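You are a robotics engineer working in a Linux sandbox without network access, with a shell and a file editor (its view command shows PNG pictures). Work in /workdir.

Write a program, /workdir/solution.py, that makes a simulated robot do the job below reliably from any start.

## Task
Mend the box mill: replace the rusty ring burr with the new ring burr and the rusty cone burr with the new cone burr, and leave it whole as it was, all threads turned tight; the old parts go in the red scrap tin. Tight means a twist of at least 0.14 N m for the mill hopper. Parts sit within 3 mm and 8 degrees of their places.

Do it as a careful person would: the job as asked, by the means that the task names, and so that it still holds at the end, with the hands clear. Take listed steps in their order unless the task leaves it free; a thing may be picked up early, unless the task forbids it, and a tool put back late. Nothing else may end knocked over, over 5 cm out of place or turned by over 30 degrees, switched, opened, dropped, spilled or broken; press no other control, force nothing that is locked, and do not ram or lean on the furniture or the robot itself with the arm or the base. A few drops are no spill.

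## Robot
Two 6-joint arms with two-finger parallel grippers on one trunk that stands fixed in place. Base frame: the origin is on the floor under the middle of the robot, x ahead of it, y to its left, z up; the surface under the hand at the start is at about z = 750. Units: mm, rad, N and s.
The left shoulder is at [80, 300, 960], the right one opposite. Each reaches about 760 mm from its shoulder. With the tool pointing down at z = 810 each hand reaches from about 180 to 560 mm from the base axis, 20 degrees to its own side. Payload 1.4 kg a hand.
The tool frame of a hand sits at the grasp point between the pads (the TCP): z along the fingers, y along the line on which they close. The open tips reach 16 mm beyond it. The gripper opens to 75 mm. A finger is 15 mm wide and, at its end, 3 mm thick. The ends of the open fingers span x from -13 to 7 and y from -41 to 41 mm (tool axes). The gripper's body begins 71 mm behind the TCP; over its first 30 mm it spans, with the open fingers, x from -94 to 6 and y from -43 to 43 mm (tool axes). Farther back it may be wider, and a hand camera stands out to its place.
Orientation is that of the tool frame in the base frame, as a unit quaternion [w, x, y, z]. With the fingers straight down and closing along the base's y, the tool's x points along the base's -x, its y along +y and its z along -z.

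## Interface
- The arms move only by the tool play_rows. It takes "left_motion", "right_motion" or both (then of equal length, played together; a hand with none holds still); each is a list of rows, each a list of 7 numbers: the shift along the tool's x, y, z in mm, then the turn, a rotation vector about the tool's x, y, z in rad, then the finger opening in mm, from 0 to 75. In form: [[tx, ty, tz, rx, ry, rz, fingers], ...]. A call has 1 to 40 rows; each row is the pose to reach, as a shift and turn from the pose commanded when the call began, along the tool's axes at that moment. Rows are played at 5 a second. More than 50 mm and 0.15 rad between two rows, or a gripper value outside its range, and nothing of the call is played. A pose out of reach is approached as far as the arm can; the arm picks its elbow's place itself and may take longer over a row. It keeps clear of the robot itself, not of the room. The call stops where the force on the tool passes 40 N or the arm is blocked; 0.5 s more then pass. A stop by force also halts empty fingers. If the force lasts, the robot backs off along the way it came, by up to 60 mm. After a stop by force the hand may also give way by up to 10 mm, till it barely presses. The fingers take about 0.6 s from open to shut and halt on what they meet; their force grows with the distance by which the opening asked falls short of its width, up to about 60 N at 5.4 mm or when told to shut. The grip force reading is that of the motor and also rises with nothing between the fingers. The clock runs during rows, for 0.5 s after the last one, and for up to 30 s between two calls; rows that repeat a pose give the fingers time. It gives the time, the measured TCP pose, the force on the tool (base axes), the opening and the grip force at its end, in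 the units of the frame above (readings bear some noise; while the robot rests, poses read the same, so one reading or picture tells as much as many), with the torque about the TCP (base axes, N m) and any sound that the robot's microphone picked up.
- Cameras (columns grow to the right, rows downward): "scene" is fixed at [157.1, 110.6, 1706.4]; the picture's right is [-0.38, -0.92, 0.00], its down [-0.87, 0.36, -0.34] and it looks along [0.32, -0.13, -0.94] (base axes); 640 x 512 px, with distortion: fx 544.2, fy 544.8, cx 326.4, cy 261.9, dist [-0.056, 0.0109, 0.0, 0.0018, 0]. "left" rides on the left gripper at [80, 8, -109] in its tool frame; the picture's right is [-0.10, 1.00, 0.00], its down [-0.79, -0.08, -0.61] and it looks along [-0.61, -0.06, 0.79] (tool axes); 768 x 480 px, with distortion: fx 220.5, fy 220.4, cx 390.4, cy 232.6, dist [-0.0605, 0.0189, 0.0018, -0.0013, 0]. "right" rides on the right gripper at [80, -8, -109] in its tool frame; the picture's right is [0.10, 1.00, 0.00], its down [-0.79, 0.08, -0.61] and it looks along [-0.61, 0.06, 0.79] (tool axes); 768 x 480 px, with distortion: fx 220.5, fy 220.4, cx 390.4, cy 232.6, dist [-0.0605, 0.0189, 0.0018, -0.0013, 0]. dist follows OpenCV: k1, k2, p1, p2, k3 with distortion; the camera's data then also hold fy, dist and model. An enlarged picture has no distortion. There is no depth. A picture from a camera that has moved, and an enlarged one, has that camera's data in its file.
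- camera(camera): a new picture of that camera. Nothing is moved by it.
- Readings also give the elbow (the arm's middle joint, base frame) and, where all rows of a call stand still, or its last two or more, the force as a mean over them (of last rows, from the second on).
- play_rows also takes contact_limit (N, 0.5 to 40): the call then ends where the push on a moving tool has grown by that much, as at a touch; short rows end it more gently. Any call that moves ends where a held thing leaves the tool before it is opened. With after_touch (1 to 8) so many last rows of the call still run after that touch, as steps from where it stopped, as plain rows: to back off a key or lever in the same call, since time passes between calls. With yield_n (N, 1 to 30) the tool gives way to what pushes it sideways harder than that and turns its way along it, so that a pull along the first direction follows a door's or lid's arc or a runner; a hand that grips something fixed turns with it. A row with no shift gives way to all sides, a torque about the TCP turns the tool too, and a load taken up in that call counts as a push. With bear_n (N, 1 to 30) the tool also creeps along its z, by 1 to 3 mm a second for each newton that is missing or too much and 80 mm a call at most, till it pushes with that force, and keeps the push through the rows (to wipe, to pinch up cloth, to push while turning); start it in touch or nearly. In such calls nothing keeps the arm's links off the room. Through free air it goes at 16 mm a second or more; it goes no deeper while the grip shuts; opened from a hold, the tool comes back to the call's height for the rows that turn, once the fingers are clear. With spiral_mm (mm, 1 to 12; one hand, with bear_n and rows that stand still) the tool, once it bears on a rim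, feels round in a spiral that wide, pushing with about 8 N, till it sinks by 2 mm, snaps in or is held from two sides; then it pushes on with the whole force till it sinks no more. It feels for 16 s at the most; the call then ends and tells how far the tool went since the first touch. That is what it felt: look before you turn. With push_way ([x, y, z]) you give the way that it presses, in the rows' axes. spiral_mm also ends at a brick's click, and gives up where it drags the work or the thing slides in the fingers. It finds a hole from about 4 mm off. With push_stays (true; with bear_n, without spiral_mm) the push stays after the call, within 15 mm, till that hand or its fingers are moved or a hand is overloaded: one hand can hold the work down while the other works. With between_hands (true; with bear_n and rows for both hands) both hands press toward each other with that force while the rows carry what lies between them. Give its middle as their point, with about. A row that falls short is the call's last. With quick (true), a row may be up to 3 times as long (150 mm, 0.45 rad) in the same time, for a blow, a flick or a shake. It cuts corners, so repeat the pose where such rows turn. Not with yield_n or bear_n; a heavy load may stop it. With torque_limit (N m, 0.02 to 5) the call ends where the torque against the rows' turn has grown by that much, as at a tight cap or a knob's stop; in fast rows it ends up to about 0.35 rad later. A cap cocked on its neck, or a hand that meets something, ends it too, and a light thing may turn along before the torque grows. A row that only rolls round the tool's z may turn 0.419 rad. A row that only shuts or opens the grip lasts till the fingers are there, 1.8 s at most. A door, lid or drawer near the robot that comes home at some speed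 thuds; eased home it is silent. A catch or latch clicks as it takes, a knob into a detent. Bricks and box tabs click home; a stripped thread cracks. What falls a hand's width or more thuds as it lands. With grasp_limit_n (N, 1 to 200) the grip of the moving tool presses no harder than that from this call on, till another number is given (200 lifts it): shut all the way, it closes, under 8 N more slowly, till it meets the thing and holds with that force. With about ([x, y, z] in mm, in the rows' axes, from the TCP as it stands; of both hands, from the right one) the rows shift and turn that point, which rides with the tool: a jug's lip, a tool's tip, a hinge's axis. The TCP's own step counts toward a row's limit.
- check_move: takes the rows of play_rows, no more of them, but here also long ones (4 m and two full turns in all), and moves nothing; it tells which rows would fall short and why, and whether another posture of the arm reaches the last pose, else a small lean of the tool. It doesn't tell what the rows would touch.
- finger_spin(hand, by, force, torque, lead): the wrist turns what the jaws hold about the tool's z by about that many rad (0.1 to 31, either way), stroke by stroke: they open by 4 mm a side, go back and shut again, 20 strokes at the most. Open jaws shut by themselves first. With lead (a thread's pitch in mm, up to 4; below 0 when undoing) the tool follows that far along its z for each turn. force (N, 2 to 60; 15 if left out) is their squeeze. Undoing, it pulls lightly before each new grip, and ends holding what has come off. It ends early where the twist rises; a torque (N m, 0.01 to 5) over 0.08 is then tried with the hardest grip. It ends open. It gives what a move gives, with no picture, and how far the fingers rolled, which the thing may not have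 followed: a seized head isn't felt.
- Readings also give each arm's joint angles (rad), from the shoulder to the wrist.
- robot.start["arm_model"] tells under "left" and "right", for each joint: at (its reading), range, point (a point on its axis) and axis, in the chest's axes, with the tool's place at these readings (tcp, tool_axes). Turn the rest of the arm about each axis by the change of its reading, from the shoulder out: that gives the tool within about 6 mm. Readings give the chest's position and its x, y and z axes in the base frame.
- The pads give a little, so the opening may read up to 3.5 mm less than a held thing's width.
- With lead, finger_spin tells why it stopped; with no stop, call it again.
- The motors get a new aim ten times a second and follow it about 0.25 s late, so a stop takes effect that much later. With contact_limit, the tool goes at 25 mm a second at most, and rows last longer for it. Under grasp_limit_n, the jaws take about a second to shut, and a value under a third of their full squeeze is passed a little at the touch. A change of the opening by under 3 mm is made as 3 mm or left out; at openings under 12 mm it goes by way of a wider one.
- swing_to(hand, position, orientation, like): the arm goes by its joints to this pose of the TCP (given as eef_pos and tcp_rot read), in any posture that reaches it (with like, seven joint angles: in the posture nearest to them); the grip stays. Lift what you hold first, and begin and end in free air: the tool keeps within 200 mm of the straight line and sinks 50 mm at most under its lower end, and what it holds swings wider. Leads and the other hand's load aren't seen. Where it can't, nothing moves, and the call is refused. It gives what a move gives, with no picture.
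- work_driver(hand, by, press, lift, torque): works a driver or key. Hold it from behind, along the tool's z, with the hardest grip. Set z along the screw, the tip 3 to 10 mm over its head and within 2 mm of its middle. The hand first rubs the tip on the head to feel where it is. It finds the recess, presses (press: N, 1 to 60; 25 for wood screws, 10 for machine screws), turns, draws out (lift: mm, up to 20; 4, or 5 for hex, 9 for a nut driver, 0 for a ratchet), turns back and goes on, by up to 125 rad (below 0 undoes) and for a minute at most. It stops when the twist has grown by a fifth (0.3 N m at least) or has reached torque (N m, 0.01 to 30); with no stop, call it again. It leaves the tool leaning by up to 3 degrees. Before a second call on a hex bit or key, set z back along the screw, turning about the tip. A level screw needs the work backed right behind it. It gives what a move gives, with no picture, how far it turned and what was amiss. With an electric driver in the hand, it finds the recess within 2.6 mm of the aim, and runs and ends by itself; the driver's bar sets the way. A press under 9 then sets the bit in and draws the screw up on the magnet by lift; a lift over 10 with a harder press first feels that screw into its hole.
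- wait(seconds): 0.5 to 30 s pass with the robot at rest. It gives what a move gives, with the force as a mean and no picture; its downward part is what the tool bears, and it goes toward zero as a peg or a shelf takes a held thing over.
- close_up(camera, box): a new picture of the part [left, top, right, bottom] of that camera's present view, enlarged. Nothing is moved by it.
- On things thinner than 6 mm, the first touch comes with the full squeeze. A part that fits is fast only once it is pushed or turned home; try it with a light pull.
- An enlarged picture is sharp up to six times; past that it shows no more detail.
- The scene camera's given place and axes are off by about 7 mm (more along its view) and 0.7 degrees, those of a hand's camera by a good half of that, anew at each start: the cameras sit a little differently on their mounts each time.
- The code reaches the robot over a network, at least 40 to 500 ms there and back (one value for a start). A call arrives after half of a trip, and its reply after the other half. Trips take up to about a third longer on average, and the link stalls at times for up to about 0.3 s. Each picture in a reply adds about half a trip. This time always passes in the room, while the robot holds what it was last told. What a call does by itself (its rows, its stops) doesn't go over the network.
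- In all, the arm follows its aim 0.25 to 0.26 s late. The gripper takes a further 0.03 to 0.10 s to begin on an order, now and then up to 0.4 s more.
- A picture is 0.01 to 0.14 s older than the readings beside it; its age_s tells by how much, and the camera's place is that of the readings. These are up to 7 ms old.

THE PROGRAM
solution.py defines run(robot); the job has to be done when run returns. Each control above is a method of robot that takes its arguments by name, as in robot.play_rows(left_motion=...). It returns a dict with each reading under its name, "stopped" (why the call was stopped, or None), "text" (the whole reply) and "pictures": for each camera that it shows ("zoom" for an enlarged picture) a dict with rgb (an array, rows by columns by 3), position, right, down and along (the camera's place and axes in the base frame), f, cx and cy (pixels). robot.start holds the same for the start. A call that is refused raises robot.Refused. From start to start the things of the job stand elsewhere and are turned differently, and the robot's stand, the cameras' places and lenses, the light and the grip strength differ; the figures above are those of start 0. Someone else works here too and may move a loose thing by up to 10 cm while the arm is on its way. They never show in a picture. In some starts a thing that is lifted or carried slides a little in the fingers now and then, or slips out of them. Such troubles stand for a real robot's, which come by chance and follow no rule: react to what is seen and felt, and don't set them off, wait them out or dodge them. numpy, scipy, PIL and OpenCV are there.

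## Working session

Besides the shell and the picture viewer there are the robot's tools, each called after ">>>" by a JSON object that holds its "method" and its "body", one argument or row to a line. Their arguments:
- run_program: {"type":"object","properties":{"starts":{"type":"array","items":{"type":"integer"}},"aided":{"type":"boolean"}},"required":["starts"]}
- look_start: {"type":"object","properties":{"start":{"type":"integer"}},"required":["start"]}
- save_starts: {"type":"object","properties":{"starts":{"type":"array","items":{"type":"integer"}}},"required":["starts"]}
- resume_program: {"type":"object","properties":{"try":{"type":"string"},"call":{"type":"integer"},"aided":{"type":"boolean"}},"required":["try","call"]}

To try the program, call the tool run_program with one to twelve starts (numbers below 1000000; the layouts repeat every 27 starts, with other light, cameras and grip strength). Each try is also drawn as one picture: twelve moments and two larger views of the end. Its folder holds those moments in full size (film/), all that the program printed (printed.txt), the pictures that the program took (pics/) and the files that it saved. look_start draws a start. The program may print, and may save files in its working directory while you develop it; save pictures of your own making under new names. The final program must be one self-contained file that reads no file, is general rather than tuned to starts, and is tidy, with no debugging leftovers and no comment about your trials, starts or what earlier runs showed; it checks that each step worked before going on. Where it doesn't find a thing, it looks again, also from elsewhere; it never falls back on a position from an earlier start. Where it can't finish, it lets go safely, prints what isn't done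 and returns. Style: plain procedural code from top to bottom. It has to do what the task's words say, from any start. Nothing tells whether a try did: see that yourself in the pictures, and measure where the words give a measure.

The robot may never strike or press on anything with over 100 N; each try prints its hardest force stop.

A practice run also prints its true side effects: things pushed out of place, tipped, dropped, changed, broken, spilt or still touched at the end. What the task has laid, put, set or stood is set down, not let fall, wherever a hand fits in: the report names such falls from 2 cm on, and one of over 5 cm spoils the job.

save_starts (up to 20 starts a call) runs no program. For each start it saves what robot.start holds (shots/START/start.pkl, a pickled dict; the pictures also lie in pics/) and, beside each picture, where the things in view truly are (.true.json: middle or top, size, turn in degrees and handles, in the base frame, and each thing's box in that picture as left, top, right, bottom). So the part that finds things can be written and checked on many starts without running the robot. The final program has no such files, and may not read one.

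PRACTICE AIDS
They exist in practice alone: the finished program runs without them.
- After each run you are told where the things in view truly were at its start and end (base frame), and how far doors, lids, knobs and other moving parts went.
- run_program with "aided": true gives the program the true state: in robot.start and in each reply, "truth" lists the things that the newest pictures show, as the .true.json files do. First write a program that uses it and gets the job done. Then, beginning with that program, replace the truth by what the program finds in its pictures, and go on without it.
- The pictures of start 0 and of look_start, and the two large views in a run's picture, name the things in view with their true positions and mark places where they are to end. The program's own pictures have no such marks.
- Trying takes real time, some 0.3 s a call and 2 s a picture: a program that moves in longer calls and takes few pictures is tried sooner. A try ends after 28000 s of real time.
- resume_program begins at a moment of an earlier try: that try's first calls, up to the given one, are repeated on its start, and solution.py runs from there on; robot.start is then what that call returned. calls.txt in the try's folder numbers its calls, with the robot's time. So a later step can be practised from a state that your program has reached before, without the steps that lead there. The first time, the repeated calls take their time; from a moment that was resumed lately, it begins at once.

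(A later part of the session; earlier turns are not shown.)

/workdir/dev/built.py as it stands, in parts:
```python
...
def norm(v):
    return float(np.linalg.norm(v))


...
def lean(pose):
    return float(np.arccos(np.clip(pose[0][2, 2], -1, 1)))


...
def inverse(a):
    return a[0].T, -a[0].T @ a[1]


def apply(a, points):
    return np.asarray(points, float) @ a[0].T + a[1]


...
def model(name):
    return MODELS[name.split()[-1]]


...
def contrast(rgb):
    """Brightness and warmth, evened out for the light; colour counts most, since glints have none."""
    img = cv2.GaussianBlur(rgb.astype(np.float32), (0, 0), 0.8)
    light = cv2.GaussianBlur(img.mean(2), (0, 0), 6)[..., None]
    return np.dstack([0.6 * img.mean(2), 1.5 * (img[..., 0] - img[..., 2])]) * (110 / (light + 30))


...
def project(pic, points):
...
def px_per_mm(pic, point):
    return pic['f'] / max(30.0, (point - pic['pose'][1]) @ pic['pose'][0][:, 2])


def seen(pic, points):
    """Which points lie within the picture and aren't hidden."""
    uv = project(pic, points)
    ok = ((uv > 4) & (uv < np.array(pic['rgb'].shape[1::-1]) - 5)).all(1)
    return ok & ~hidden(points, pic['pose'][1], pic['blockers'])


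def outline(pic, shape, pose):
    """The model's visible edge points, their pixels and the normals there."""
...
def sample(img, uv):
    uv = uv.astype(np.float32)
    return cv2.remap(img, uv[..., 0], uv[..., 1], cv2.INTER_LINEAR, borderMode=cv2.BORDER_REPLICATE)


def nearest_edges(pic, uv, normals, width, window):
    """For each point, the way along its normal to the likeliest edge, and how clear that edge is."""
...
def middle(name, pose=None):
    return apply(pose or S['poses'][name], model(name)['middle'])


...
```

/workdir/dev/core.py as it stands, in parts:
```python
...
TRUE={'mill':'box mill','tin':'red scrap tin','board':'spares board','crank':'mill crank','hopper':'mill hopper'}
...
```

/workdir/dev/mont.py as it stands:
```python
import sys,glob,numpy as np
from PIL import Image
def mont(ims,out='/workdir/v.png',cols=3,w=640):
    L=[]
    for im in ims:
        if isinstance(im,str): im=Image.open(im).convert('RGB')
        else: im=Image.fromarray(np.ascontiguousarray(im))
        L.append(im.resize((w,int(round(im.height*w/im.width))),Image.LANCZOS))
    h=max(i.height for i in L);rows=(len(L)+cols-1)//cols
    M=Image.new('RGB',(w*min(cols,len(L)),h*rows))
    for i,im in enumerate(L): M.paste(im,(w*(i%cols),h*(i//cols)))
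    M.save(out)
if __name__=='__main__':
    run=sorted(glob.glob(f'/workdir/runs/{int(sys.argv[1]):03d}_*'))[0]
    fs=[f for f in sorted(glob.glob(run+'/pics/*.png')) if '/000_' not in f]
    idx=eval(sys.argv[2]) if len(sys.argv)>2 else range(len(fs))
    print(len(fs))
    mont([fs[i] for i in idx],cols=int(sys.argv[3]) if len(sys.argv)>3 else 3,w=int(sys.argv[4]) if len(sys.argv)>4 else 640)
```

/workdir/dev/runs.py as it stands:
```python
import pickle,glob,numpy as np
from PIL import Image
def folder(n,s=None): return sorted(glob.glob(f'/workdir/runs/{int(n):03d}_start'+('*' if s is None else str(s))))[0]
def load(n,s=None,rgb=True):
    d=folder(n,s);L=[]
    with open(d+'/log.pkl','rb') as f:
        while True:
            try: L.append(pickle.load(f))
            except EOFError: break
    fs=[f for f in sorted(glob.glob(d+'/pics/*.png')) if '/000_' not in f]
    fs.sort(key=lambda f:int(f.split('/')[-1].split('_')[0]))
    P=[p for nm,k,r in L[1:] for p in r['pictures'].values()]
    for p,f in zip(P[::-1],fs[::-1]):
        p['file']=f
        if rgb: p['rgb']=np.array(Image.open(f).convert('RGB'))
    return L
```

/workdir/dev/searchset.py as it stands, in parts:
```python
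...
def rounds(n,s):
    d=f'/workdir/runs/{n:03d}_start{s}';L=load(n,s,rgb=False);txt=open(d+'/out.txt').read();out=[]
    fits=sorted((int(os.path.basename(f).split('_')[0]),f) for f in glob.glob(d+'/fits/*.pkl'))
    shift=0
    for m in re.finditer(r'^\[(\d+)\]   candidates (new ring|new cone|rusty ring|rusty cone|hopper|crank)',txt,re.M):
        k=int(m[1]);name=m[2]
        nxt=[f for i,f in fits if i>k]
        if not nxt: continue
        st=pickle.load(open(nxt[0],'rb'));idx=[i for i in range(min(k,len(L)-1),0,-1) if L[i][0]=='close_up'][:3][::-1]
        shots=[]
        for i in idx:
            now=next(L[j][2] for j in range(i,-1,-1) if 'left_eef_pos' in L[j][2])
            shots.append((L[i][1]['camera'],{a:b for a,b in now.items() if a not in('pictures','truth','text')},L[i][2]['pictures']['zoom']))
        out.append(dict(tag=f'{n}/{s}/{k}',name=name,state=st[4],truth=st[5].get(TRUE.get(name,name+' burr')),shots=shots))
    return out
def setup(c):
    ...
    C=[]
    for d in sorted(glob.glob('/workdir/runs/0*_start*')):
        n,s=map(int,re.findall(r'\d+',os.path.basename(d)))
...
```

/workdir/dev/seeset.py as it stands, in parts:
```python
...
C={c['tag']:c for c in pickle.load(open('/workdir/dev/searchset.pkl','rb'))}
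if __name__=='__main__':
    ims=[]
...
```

View /workdir/v.png

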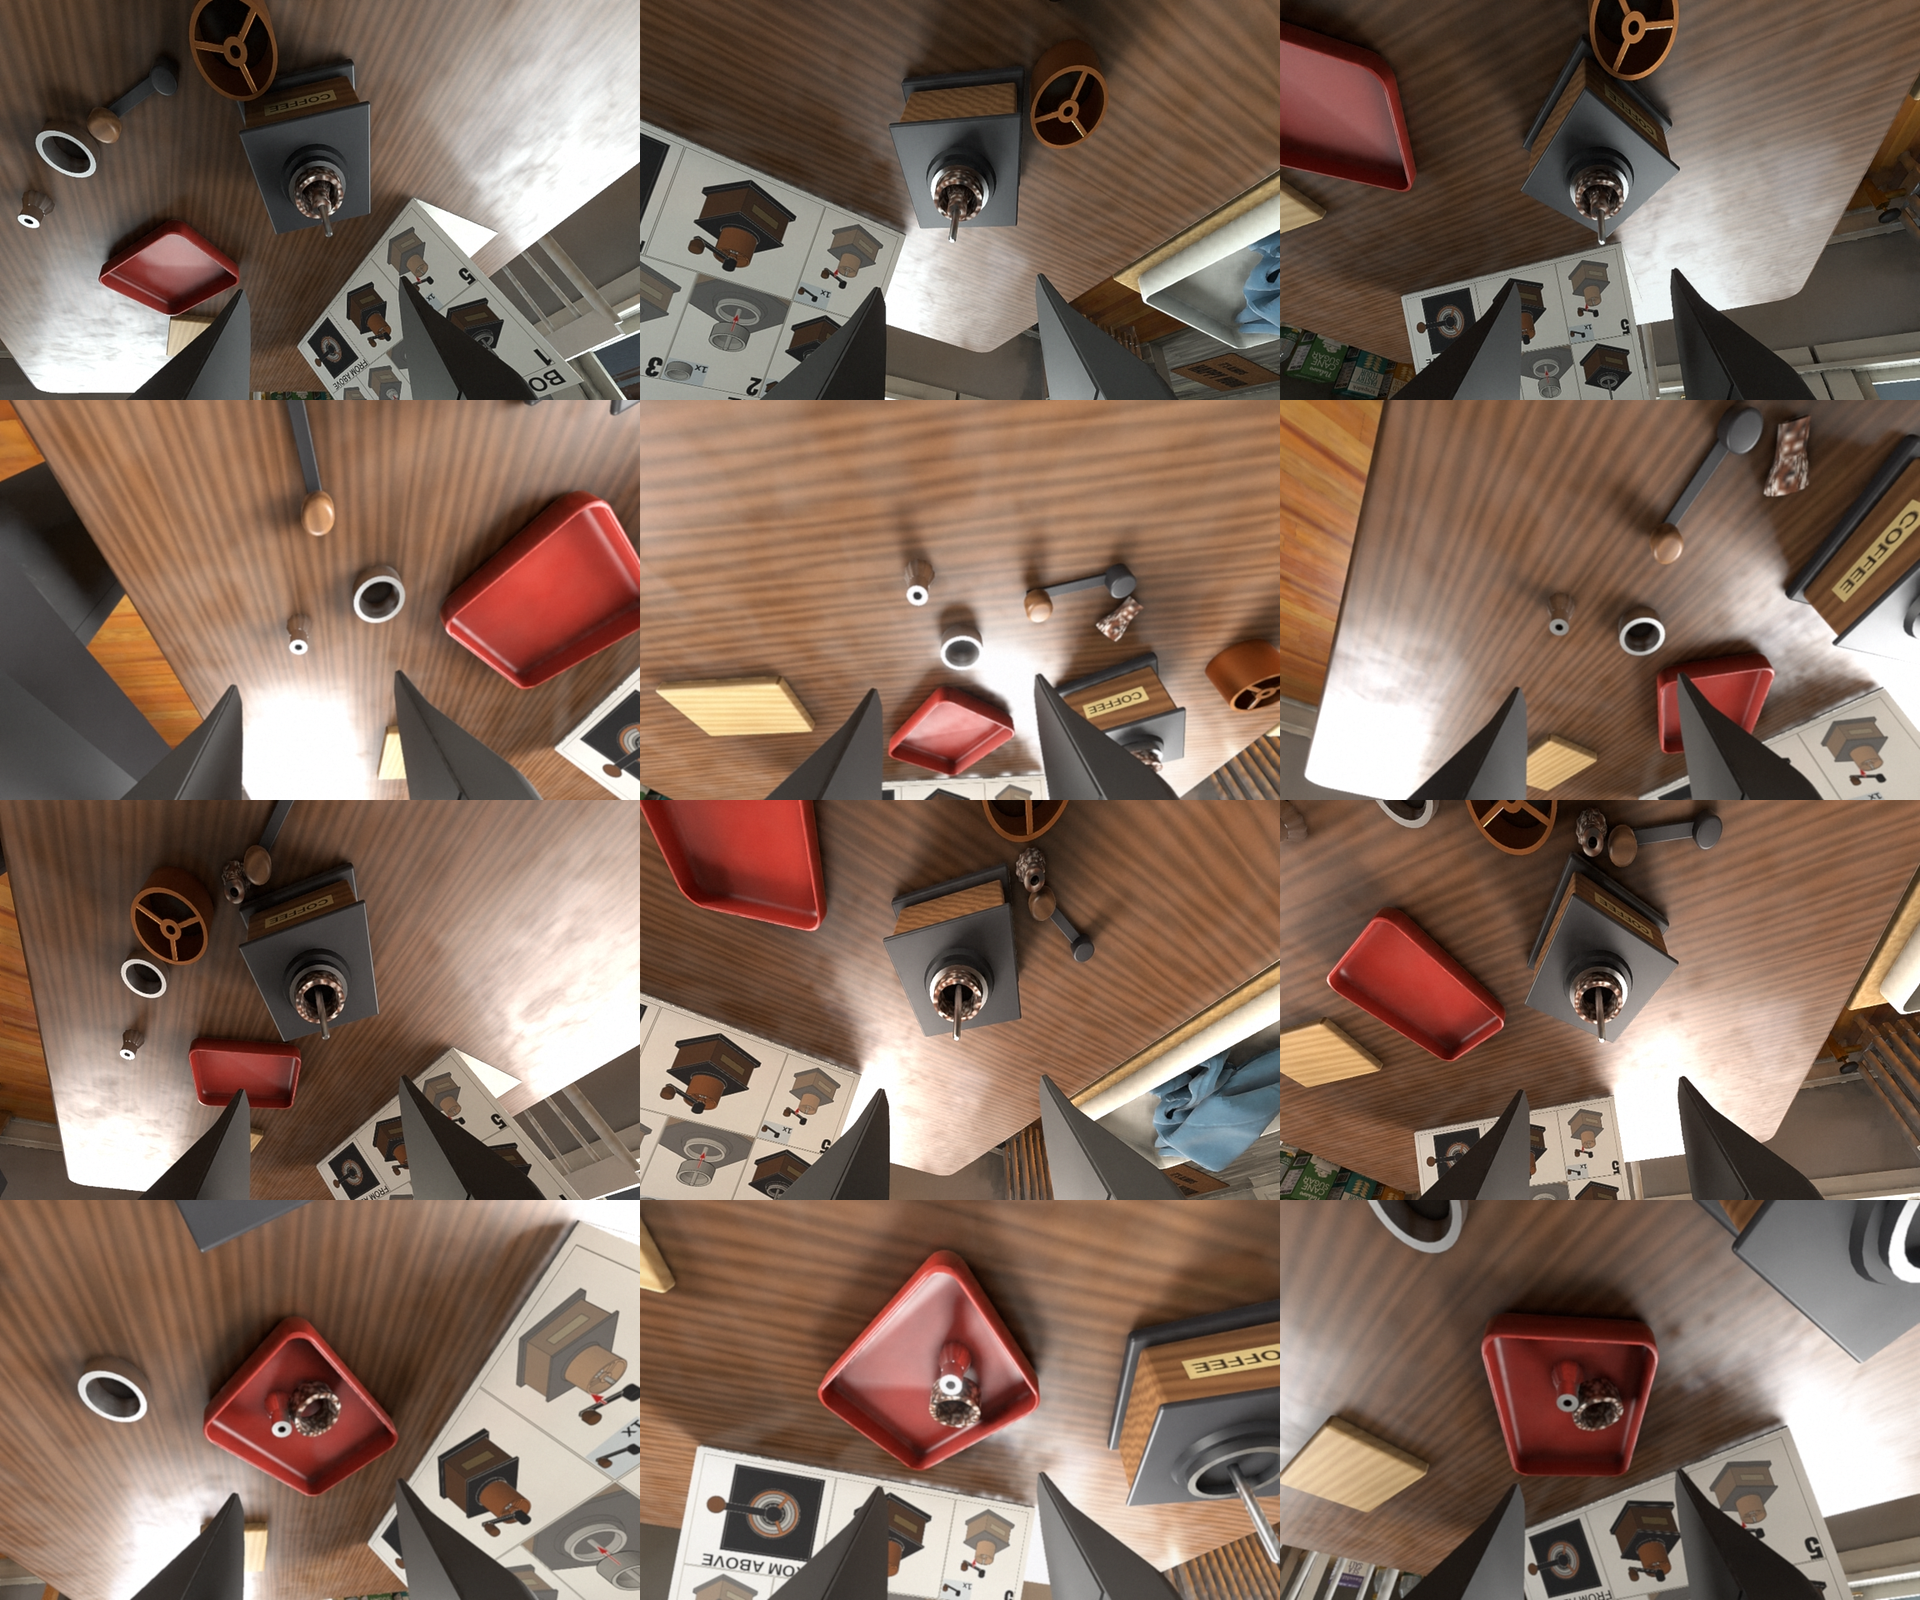

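```bash
cd /workdir && cat > /tmp/c1.py <<'E'
import sys,time;sys.path.insert(0,'/workdir/dev')
from searchset import *
from mont import mont
C=pickle.load(open('/workdir/dev/searchset.pkl','rb'))
def corners(pic,centre,mm):
    k=min(1,1.0/px_per_mm(pic,centre)/mm)
    small=cv2.resize(pic['img'],None,fx=k,fy=k,interpolation=cv2.INTER_AREA)
    gx,gy=cv2.Sobel(small,-1,1,0)/8,cv2.Sobel(small,-1,0,1)/8
    w=1/(np.sqrt((gx**2+gy**2).sum(2))+8)**2
    a,b,c=[cv2.GaussianBlur((u*v).sum(2)*w,(0,0),7/mm) for u,v in((gx,gx),(gx,gy),(gy,gy))]
    return np.sqrt(((a+c)/2-np.sqrt(((a-c)/2)**2+b*b)).clip(0)),k
def one(c):
    pics,centre=setup(c);name=c['name'];S['unsure'].add(name);tc=np.array(c['truth']['centre'])
    if norm((tc-centre)[:2])>175 or tc[2]>800: return
    g=np.dstack([*np.mgrid[-180:181:5,-180:181:5],np.zeros((73,73))])+centre
    maps=[corners(p,centre,1.0) for p in pics];best_=0
    for h in (10,22,34):
        P=g+h*Z;V=[];W=[]
        for p,(m,k) in zip(pics,maps):
            V.append(sample(m,(project(p,P.reshape(-1,3))*k).reshape(73,73,2)));W.append(seen(p,P.reshape(-1,3)).reshape(73,73))
        V=np.array(V);W=np.array(W)
        e=np.exp((np.log(V+.01)*W).sum(0)/W.sum(0).clip(1))*(W.sum(0)/3)**.5
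        best_=np.maximum(best_,e)
    e=best_.astype(np.float32);pk=[];E=e.copy()
    for i in range(40):
        j=np.unravel_index(E.argmax(),E.shape);pk.append((E[j],g[j]));E[np.linalg.norm(g-g[j],axis=2)<25]=0
    r=[i for i,(v,p) in enumerate(pk) if norm((p-tc)[:2])<(45 if name=='crank' else 28)]
    return '%-10s %-10s t%-3d rank %s val %.2f | top %s'%(c['tag'],name,c['truth']['tilt'],r[:1],pk[r[0]][0] if r else 0,np.round([v for v,_ in pk[:25:4]],2)),e
from multiprocessing import Pool
R=[r for r in Pool(2).map(one,C) if r]
for l,_ in R: print(l)
pickle.dump(R,open('/tmp/c1.pkl','wb'))
E
time python3 /tmp/c1.py
```

```text
24/0/49    new ring   t0   rank [2] val 0.30 | top [0.31 0.26 0.22 0.18 0.17 0.16 0.15]
24/0/74    new cone   t0   rank [1] val 0.31 | top [0.31 0.22 0.19 0.17 0.16 0.15 0.14]
24/0/86    new cone   t0   rank [1] val 0.27 | top [0.28 0.24 0.22 0.18 0.17 0.14 0.14]
24/2/48    new ring   t34  rank [4] val 0.25 | top [0.31 0.25 0.23 0.2  0.18 0.17 0.17]
24/2/76    new cone   t0   rank [0] val 0.31 | top [0.31 0.25 0.22 0.2  0.19 0.18 0.17]
24/6/49    new ring   t0   rank [3] val 0.27 | top [0.36 0.27 0.25 0.24 0.23 0.2  0.19]
24/6/76    new cone   t97  rank [2] val 0.28 | top [0.36 0.26 0.24 0.23 0.21 0.19 0.18]
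26/31/36   new ring   t41  rank [0] val 0.30 | top [0.3  0.26 0.23 0.22 0.19 0.18 0.16]
26/31/65   new cone   t0   rank [0] val 0.28 | top [0.28 0.24 0.22 0.19 0.17 0.15 0.15]
26/31/296  hopper     t0   rank [0] val 0.41 | top [0.41 0.31 0.29 0.28 0.22 0.21 0.2 ]
26/35/48   new ring   t90  rank [2] val 0.30 | top [0.34 0.28 0.25 0.23 0.22 0.19 0.18]
26/35/92   new cone   t0   rank [0] val 0.31 | top [0.31 0.26 0.23 0.21 0.19 0.17 0.15]
26/42/61   new ring   t40  rank [3] val 0.28 | top [0.32 0.26 0.24 0.21 0.18 0.16 0.16]
26/42/82   new ring   t180 rank [7] val 0.24 | top [0.31 0.26 0.22 0.2  0.18 0.17 0.16]
26/45/43   new ring   t0   rank [4] val 0.29 | top [0.37 0.29 0.24 0.23 0.21 0.2  0.19]
26/45/69   new cone   t97  rank [1] val 0.33 | top [0.37 0.27 0.23 0.21 0.2  0.18 0.18]
26/45/286  hopper     t0   rank [0] val 0.40 | top [0.4  0.32 0.23 0.2  0.18 0.17 0.17]
26/49/56   new ring   t90  rank [1] val 0.28 | top [0.32 0.25 0.24 0.22 0.19 0.17 0.16]
26/49/83   new ring   t0   rank [4] val 0.27 | top [0.33 0.27 0.23 0.21 0.19 0.17 0.16]
26/49/94   new cone   t0   rank [0] val 0.32 | top [0.32 0.24 0.23 0.2  0.17 0.16 0.16]
26/49/233  new ring   t0   rank [9] val 0.29 | top [0.37 0.34 0.3  0.29 0.26 0.24 0.22]
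26/50/49   new ring   t0   rank [6] val 0.26 | top [0.32 0.26 0.25 0.23 0.21 0.2  0.19]
26/50/75   new cone   t97  rank [8] val 0.25 | top [0.32 0.27 0.25 0.22 0.21 0.2  0.19]
26/50/263  hopper     t0   rank [0] val 0.43 | top [0.43 0.35 0.31 0.27 0.25 0.23 0.22]
27/55/44   new ring   t0   rank [0] val 0.30 | top [0.3  0.27 0.23 0.2  0.18 0.18 0.17]
27/57/58   new ring   t0   rank [0] val 0.31 | top [0.31 0.27 0.25 0.21 0.18 0.16 0.15]
27/61/48   new ring   t0   rank [3] val 0.27 | top [0.35 0.26 0.23 0.23 0.21 0.18 0.17]
27/63/43   new ring   t0   rank [1] val 0.31 | top [0.32 0.27 0.24 0.22 0.2  0.18 0.17]
27/64/51   new ring   t36  rank [2] val 0.27 | top [0.31 0.25 0.22 0.2  0.19 0.18 0.17]
27/65/44   new ring   t40  rank [4] val 0.28 | top [0.36 0.28 0.27 0.23 0.21 0.21 0.19]
27/66/43   new ring   t0   rank [4] val 0.25 | top [0.31 0.25 0.22 0.2  0.18 0.15 0.15]
27/68/50   new ring   t0   rank [2] val 0.30 | top [0.35 0.28 0.25 0.22 0.2  0.18 0.17]
27/70/53   new ring   t0   rank [4] val 0.27 | top [0.33 0.27 0.24 0.23 0.21 0.2  0.19]
27/71/59   new ring   t43  rank [2] val 0.29 | top [0.33 0.25 0.21 0.19 0.17 0.16 0.15]
27/73/43   new ring   t39  rank [1] val 0.32 | top [0.34 0.3  0.26 0.22 0.19 0.18 0.17]
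27/74/51   new ring   t0   rank [3] val 0.27 | top [0.34 0.26 0.24 0.22 0.21 0.19 0.18]
28/55/51   new ring   t0   rank [0] val 0.30 | top [0.3  0.27 0.24 0.21 0.19 0.17 0.16]
28/55/76   new ring   t0   rank [0] val 0.37 | top [0.37 0.33 0.28 0.25 0.25 0.23 0.2 ]
28/55/103  new cone   t0   rank [1] val 0.29 | top [0.3  0.24 0.21 0.21 0.17 0.16 0.15]
28/57/56   new ring   t0   rank [0] val 0.31 | top [0.31 0.27 0.25 0.22 0.18 0.17 0.15]
28/57/82   new cone   t0   rank [0] val 0.30 | top [0.3  0.26 0.21 0.19 0.17 0.15 0.14]
28/57/256  hopper     t0   rank [0] val 0.42 | top [0.42 0.32 0.25 0.24 0.22 0.2  0.17]
28/61/43   new ring   t0   rank [3] val 0.27 | top [0.35 0.26 0.24 0.22 0.19 0.18 0.17]
28/61/68   new cone   t0   rank [0] val 0.35 | top [0.35 0.25 0.23 0.21 0.18 0.17 0.16]
28/61/93   new cone   t0   rank [0] val 0.36 | top [0.36 0.26 0.24 0.23 0.2  0.19 0.19]
28/61/114  new cone   t97  rank [1] val 0.30 | top [0.31 0.27 0.24 0.22 0.21 0.2  0.18]
28/63/43   new ring   t0   rank [1] val 0.31 | top [0.32 0.27 0.24 0.22 0.2  0.18 0.17]
28/63/67   new cone   t0   rank [0] val 0.32 | top [0.32 0.24 0.22 0.2  0.18 0.16 0.16]
28/63/110  crank      t93  rank [0] val 0.33 | top [0.33 0.26 0.22 0.19 0.17 0.16 0.16]
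28/64/46   new ring   t36  rank [2] val 0.27 | top [0.31 0.24 0.22 0.2  0.19 0.18 0.16]
28/64/73   new cone   t0   rank [0] val 0.32 | top [0.32 0.23 0.22 0.2  0.19 0.17 0.16]
28/64/91   new cone   t60  rank [2] val 0.31 | top [0.33 0.27 0.23 0.22 0.21 0.19 0.19]
28/65/39   new ring   t40  rank [2] val 0.28 | top [0.36 0.27 0.26 0.22 0.21 0.2  0.19]
28/65/64   new cone   t97  rank [1] val 0.35 | top [0.36 0.27 0.24 0.22 0.21 0.2  0.19]
28/65/122  crank      t93  rank [2] val 0.30 | top [0.35 0.26 0.23 0.21 0.2  0.19 0.18]
28/66/43   new ring   t0   rank [1] val 0.27 | top [0.32 0.24 0.22 0.2  0.19 0.16 0.15]
28/66/68   new cone   t0   rank [0] val 0.32 | top [0.32 0.23 0.21 0.18 0.16 0.15 0.14]
28/66/92   new cone   t0   rank [0] val 0.30 | top [0.3  0.24 0.21 0.19 0.18 0.15 0.14]
28/66/306  new ring   t0   rank [16] val 0.26 | top [0.42 0.34 0.31 0.28 0.26 0.25 0.24]
28/68/60   new ring   t0   rank [1] val 0.32 | top [0.35 0.3  0.26 0.23 0.2  0.18 0.17]
28/68/84   new ring   t0   rank [0] val 0.32 | top [0.32 0.27 0.23 0.2  0.2  0.19 0.18]
28/68/95   new cone   t97  rank [1] val 0.30 | top [0.36 0.27 0.22 0.2  0.19 0.17 0.16]
28/68/231  rusty cone t97  rank [3] val 0.30 | top [0.33 0.29 0.25 0.23 0.21 0.2  0.19]
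28/68/314  rusty ring t16  rank [1] val 0.37 | top [0.41 0.32 0.31 0.25 0.23 0.21 0.2 ]
28/68/326  rusty ring t16  rank [1] val 0.38 | top [0.41 0.32 0.3  0.25 0.24 0.2  0.19]
28/68/338  rusty ring t16  rank [0] val 0.37 | top [0.37 0.34 0.29 0.27 0.25 0.23 0.21]
28/68/363  rusty ring t16  rank [0] val 0.36 | top [0.36 0.28 0.24 0.22 0.2  0.19 0.17]
28/68/379  new ring   t0   rank [12] val 0.27 | top [0.39 0.32 0.3  0.27 0.24 0.22 0.2 ]
28/70/54   new ring   t0   rank [3] val 0.27 | top [0.32 0.26 0.24 0.23 0.21 0.21 0.18]
28/70/80   new cone   t97  rank [1] val 0.29 | top [0.31 0.26 0.24 0.22 0.2  0.19 0.17]
28/70/349  new cone   t97  rank [1] val 0.25 | top [0.26 0.22 0.21 0.2  0.19 0.17 0.16]
28/70/482  crank      t0   rank [0] val 0.31 | top [0.31 0.23 0.21 0.19 0.18 0.17 0.16]
28/71/53   new ring   t43  rank [2] val 0.29 | top [0.33 0.24 0.22 0.19 0.17 0.16 0.16]
28/71/72   new ring   t90  rank [1] val 0.29 | top [0.32 0.27 0.24 0.22 0.2  0.18 0.17]
28/71/104  new cone   t0   rank [1] val 0.30 | top [0.33 0.22 0.21 0.19 0.17 0.15 0.14]
28/71/140  crank      t0   rank [0] val 0.33 | top [0.33 0.26 0.2  0.18 0.17 0.16 0.16]
28/71/215  rusty cone t0   rank [0] val 0.37 | top [0.37 0.23 0.2  0.18 0.17 0.16 0.15]
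28/71/427  crank      t0   rank [0] val 0.33 | top [0.33 0.26 0.2  0.18 0.17 0.16 0.15]
28/73/43   new ring   t39  rank [1] val 0.32 | top [0.34 0.29 0.26 0.22 0.2  0.18 0.17]
28/73/70   new ring   t0   rank [0] val 0.36 | top [0.36 0.27 0.24 0.22 0.21 0.19 0.18]
28/73/81   new cone   t0   rank [1] val 0.30 | top [0.34 0.25 0.22 0.19 0.18 0.16 0.15]
28/74/43   new ring   t0   rank [3] val 0.27 | top [0.34 0.26 0.24 0.22 0.21 0.19 0.18]
28/74/70   new ring   t0   rank [4] val 0.27 | top [0.34 0.27 0.24 0.22 0.21 0.2  0.19]
28/74/95   new cone   t97  rank [0] val 0.34 | top [0.34 0.26 0.22 0.21 0.2  0.18 0.17]
28/74/157  crank      t93  rank [0] val 0.26 | top [0.26 0.21 0.2  0.17 0.16 0.15 0.13]
28/74/192  crank      t93  rank [0] val 0.37 | top [0.37 0.33 0.29 0.25 0.23 0.21 0.19]
28/74/276  crank      t93  rank [2] val 0.32 | top [0.34 0.29 0.26 0.24 0.21 0.2  0.2 ]
real	0m36.631s
user	0m58.185s
sys	0m8.759s
```

```bash
cd /workdir && cat > dev/closeset.py <<'E'
"""all close-ups of parts, labelled true/false by the truth"""
import sys,glob,re,pickle,os
sys.path.insert(0,'/workdir/dev')
import core;from core import *
from runs import load
if __name__=='__main__':
    out=[]
    for d in sorted(glob.glob('/workdir/runs/0*_start*')):
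        n,s=map(int,re.findall(r'\d+',os.path.basename(d)))
        if n<24 or not os.path.exists(d+'/log.pkl'): continue
        L=load(n,s,rgb=False)
        for f in sorted(glob.glob(d+'/fits/*_measure_*.pkl')+glob.glob(d+'/fits/*_held_*.pkl')):
            k,tag,name=os.path.basename(f)[:-4].split('_',2);name=name.replace('_',' ');k=int(k)
            if name in BIG: continue
            pic,guess,found,score,st,tr=pickle.load(open(f,'rb'));t=tr.get(TRUE.get(name,name+' burr'))
            if not t: continue
            p=next(p for i in range(min(k,len(L)-1),0,-1) for p in L[i][2]['pictures'].values() if abs(p['f']-pic['f'])<1e-6 and abs(p['cx']-pic['cx'])<1e-6)
            dist=norm(middle(name,found)-t['centre']);dt=abs(lean(found)/DEG-t['tilt'])
            twin={'new':'rusty','rusty':'new'}.get(name.split()[0]);tw=twin and tr.get(twin+' '+name.split()[1]+' burr')
            lab='true' if dist<30 and dt<14 else 'twin' if tw and norm(middle(name,found)-tw['centre'])<30 and abs(lean(found)/DEG-tw['tilt'])<14 else 'false'
            out.append(dict(tag=f'{n}/{s}/{k}',kind=tag,name=name,pkl=f,file=p['file'],label=lab,score=score,tilt=t['tilt'],unsure=name in st['unsure']))
    pickle.dump(out,open('/workdir/dev/closeset.pkl','wb'))
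    import collections;print(sorted(collections.Counter((c['name'],c['kind'],c['label']) for c in out).items()))
def opened(c):
    from PIL import Image
    pic,guess,found,score,st,tr=pickle.load(open(c['pkl'],'rb'))
    pic['rgb']=np.array(Image.open(c['file']).convert('RGB'));pic['img']=contrast(pic['rgb'])
    S.clear();S.update(st);S['robot']=None
    return pic,guess,found
E
time python3 dev/closeset.py
cat > /tmp/c2.py <<'E'
import sys;sys.path.insert(0,'/workdir/dev')
from closeset import *
C=[c for c in pickle.load(open('/workdir/dev/closeset.pkl','rb')) if c['kind']=='measure' and c['score']>.3]
def one(c):
    pic,guess,found=opened(c);name=c['name'];sh=model(name)['edges']
    edges=sh(apply(inverse(found),pic['pose'][1]));ok=seen(pic,apply(found,edges[:,:3]));edges=edges[ok]
    if len(edges)<5: return None
    P,uv,nr=outline(pic,sh,found);sc=px_per_mm(pic,P.mean(0));fs=np.linalg.norm(project(pic,P+.1*edges[:,3:]@found[0].T)-uv,axis=1)/.1/sc
    way,w=nearest_edges(pic,uv,nr,max(1.3,.21*sc),2.5*sc);miss=2.5*way/max(1.3,.21*sc);g=w/(1+(miss/2)**4)
    # spacing of each point in the picture
    D=np.linalg.norm(uv[:,None]-uv,axis=2)/sc;dens=np.exp(-.5*(D/1.5)**2).sum(1);L=1/dens
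    vis=min(1,ok.mean()/.5)
    a=np.arctan2(*(uv-uv.mean(0)).T);sec=[(g*L*np.cos(a-k*np.pi/4).clip(0)**4).sum()/((L*np.cos(a-k*np.pi/4).clip(0)**4).sum()+1e-6) for k in range(8)]
    b=np.arctan2(*nr.T);ori=[(g*L*np.cos(b-k*np.pi/8)**8).sum()/((L*np.cos(b-k*np.pi/8)**8).sum()+1e-6) for k in range(8)]
    return [c['score'],vis*g.mean(),vis*(g*L).sum()/L.sum(),vis*min(sec),vis*min(ori),vis*(g*(fs>.5)).sum()/(fs>.5).sum(),ok.mean()]
from multiprocessing import Pool
R=Pool(2).map(one,C);pickle.dump((C,R),open('/tmp/c2.pkl','wb'))
print('score, again, bylength, minsector, minorient, unshortened, visible')
for name in('new ring','rusty ring','new cone','rusty cone','hopper','crank'):
    for lab in('true','false'):
        v=np.array([r for c,r in zip(C,R) if r and c['name']==name and c['label']==lab])
        if len(v): print('%-10s %-5s %3d'%(name,lab,len(v)),*(['min',v.min(0),'p10',np.percentile(v,10,axis=0),'med',np.median(v,0)] if lab=='true' else ['max',v.max(0),'p90',np.percentile(v,90,axis=0),'med',np.median(v,0)]))
E
time python3 /tmp/c2.py
```

```text
[(('crank', 'held', 'false'), 1), (('crank', 'held', 'true'), 237), (('crank', 'measure', 'false'), 1), (('crank', 'measure', 'true'), 190), (('hopper', 'held', 'false'), 64), (('hopper', 'held', 'true'), 60), (('hopper', 'measure', 'false'), 21), (('hopper', 'measure', 'true'), 49), (('new cone', 'held', 'true'), 86), (('new cone', 'measure', 'false'), 19), (('new cone', 'measure', 'true'), 107), (('new ring', 'held', 'true'), 94), (('new ring', 'measure', 'false'), 7), (('new ring', 'measure', 'true'), 120), (('rusty cone', 'held', 'true'), 27), (('rusty cone', 'held', 'twin'), 4), (('rusty cone', 'measure', 'false'), 58), (('rusty cone', 'measure', 'true'), 18), (('rusty cone', 'measure', 'twin'), 6), (('rusty ring',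 'held', 'true'), 42), (('rusty ring', 'measure', 'false'), 14), (('rusty ring', 'measure', 'true'), 20)]
score, again, bylength, minsector, minorient, unshortened, visible
new ring   true  120 min [0.39 0.39 0.35 0.05 0.32 0.4  0.79] p10 [0.57 0.62 0.59 0.36 0.51 0.61 0.96] med [0.77 0.77 0.76 0.66 0.72 0.77 1.  ]
new ring   false   1 max [0.55 0.55 0.39 0.01 0.   0.49 0.94] p90 [0.55 0.55 0.39 0.01 0.   0.49 0.94] med [0.55 0.55 0.39 0.01 0.   0.49 0.94]
rusty ring true   19 min [0.66 0.66 0.65 0.53 0.56 0.66 0.8 ] p10 [0.68 0.68 0.66 0.54 0.59 0.68 0.81] med [0.72 0.72 0.7  0.6  0.65 0.72 0.97]
rusty ring false   1 max [0.38 0.37 0.18 0.02 0.04 0.32 0.91] p90 [0.38 0.37 0.18 0.02 0.04 0.32 0.91] med [0.38 0.37 0.18 0.02 0.04 0.32 0.91]
new cone   true  106 min [0.43 0.43 0.33 0.05 0.16 0.47 0.73] p10 [0.57 0.57 0.51 0.13 0.4  0.58 0.98] med [0.73 0.73 0.63 0.32 0.53 0.75 1.  ]
new cone   false   8 max [0.68 0.64 0.46 0.05 0.36 0.57 1.  ] p90 [0.65 0.62 0.42 0.04 0.22 0.56 1.  ] med [0.51 0.39 0.32 0.02 0.06 0.39 0.71]
rusty cone true   18 min [0.63 0.63 0.59 0.29 0.51 0.62 0.71] p10 [0.69 0.69 0.61 0.32 0.53 0.69 0.74] med [0.74 0.74 0.68 0.4  0.58 0.75 1.  ]
rusty cone false  29 max [0.71 0.87 0.85 0.53 0.3  0.85 1.  ] p90 [0.63 0.63 0.45 0.22 0.24 0.54 1.  ] med [0.48 0.44 0.34 0.12 0.17 0.4  0.98]
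hopper     true   49 min [0.59 0.53 0.57 0.2  0.45 0.51 0.98] p10 [0.76 0.75 0.74 0.5  0.65 0.73 0.99] med [0.87 0.86 0.85 0.72 0.8  0.86 1.  ]
hopper     false  12 max [0.94 0.85 0.86 0.79 0.82 0.85 1.  ] p90 [0.86 0.82 0.85 0.79 0.81 0.81 1.  ] med [0.81 0.71 0.77 0.55 0.7  0.72 1.  ]
crank      true  190 min [0.69 0.69 0.69 0.34 0.63 0.72 0.52] p10 [0.83 0.83 0.82 0.65 0.72 0.82 0.91] med [0.87 0.87 0.87 0.79 0.8  0.87 0.98]
real	0m2.991s
user	0m2.516s
sys	0m0.312s

real	0m19.121s
user	0m31.350s
sys	0m4.674s
```

```bash
cd /workdir && python3 - <<'E'
import sys,pickle;sys.path.insert(0,'/workdir/dev')
from closeset import *
from mont import mont
C,R=pickle.load(open('/tmp/c2.pkl','rb'))
T=sorted([(r[4],c['tag'],c['name'],c['tilt'],np.round(r,2),c['pkl']) for c,r in zip(C,R) if r and c['label']=='true'])[:9]
Fa=sorted([(-r[4],c['tag'],c['name'],c['tilt'],np.round(r,2),c['pkl']) for c,r in zip(C,R) if r and c['label']=='false' and c['name']!='hopper'])[:3]
for t in T+Fa: print(t[1:5])
mont([t[5][:-3]+'jpg' for t in T+Fa],cols=4,w=480)
E
```

```text
('24/6/117', 'new cone', 0, array([0.43, 0.43, 0.33, 0.08, 0.16, 0.47, 1.  ]))
('24/6/97', 'new cone', 97, array([0.55, 0.55, 0.47, 0.2 , 0.29, 0.56, 1.  ]))
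('26/49/74', 'new ring', 0, array([0.39, 0.39, 0.35, 0.16, 0.32, 0.4 , 1.  ]))
('28/74/99', 'new cone', 97, array([0.51, 0.51, 0.46, 0.26, 0.33, 0.51, 1.  ]))
('28/65/85', 'new cone', 97, array([0.56, 0.57, 0.54, 0.2 , 0.34, 0.58, 1.  ]))
('26/50/77', 'new cone', 97, array([0.68, 0.68, 0.49, 0.26, 0.35, 0.65, 1.  ]))
('26/31/286', 'new cone', 0, array([0.58, 0.58, 0.55, 0.11, 0.35, 0.58, 0.73]))
('28/74/113', 'new cone', 97, array([0.51, 0.51, 0.44, 0.14, 0.36, 0.51, 1.  ]))
('28/65/68', 'new cone', 97, array([0.49, 0.49, 0.44, 0.16, 0.38, 0.48, 1.  ]))
('28/64/95', 'new cone', 60, array([0.61, 0.61, 0.41, 0.02, 0.36, 0.55, 0.62]))
('28/73/283', 'rusty cone', 0, array([0.54, 0.55, 0.44, 0.21, 0.3 , 0.52, 0.76]))
('28/57/285', 'rusty cone', 0, array([0.36, 0.36, 0.36, 0.1 , 0.26, 0.38, 0.7 ]))
```

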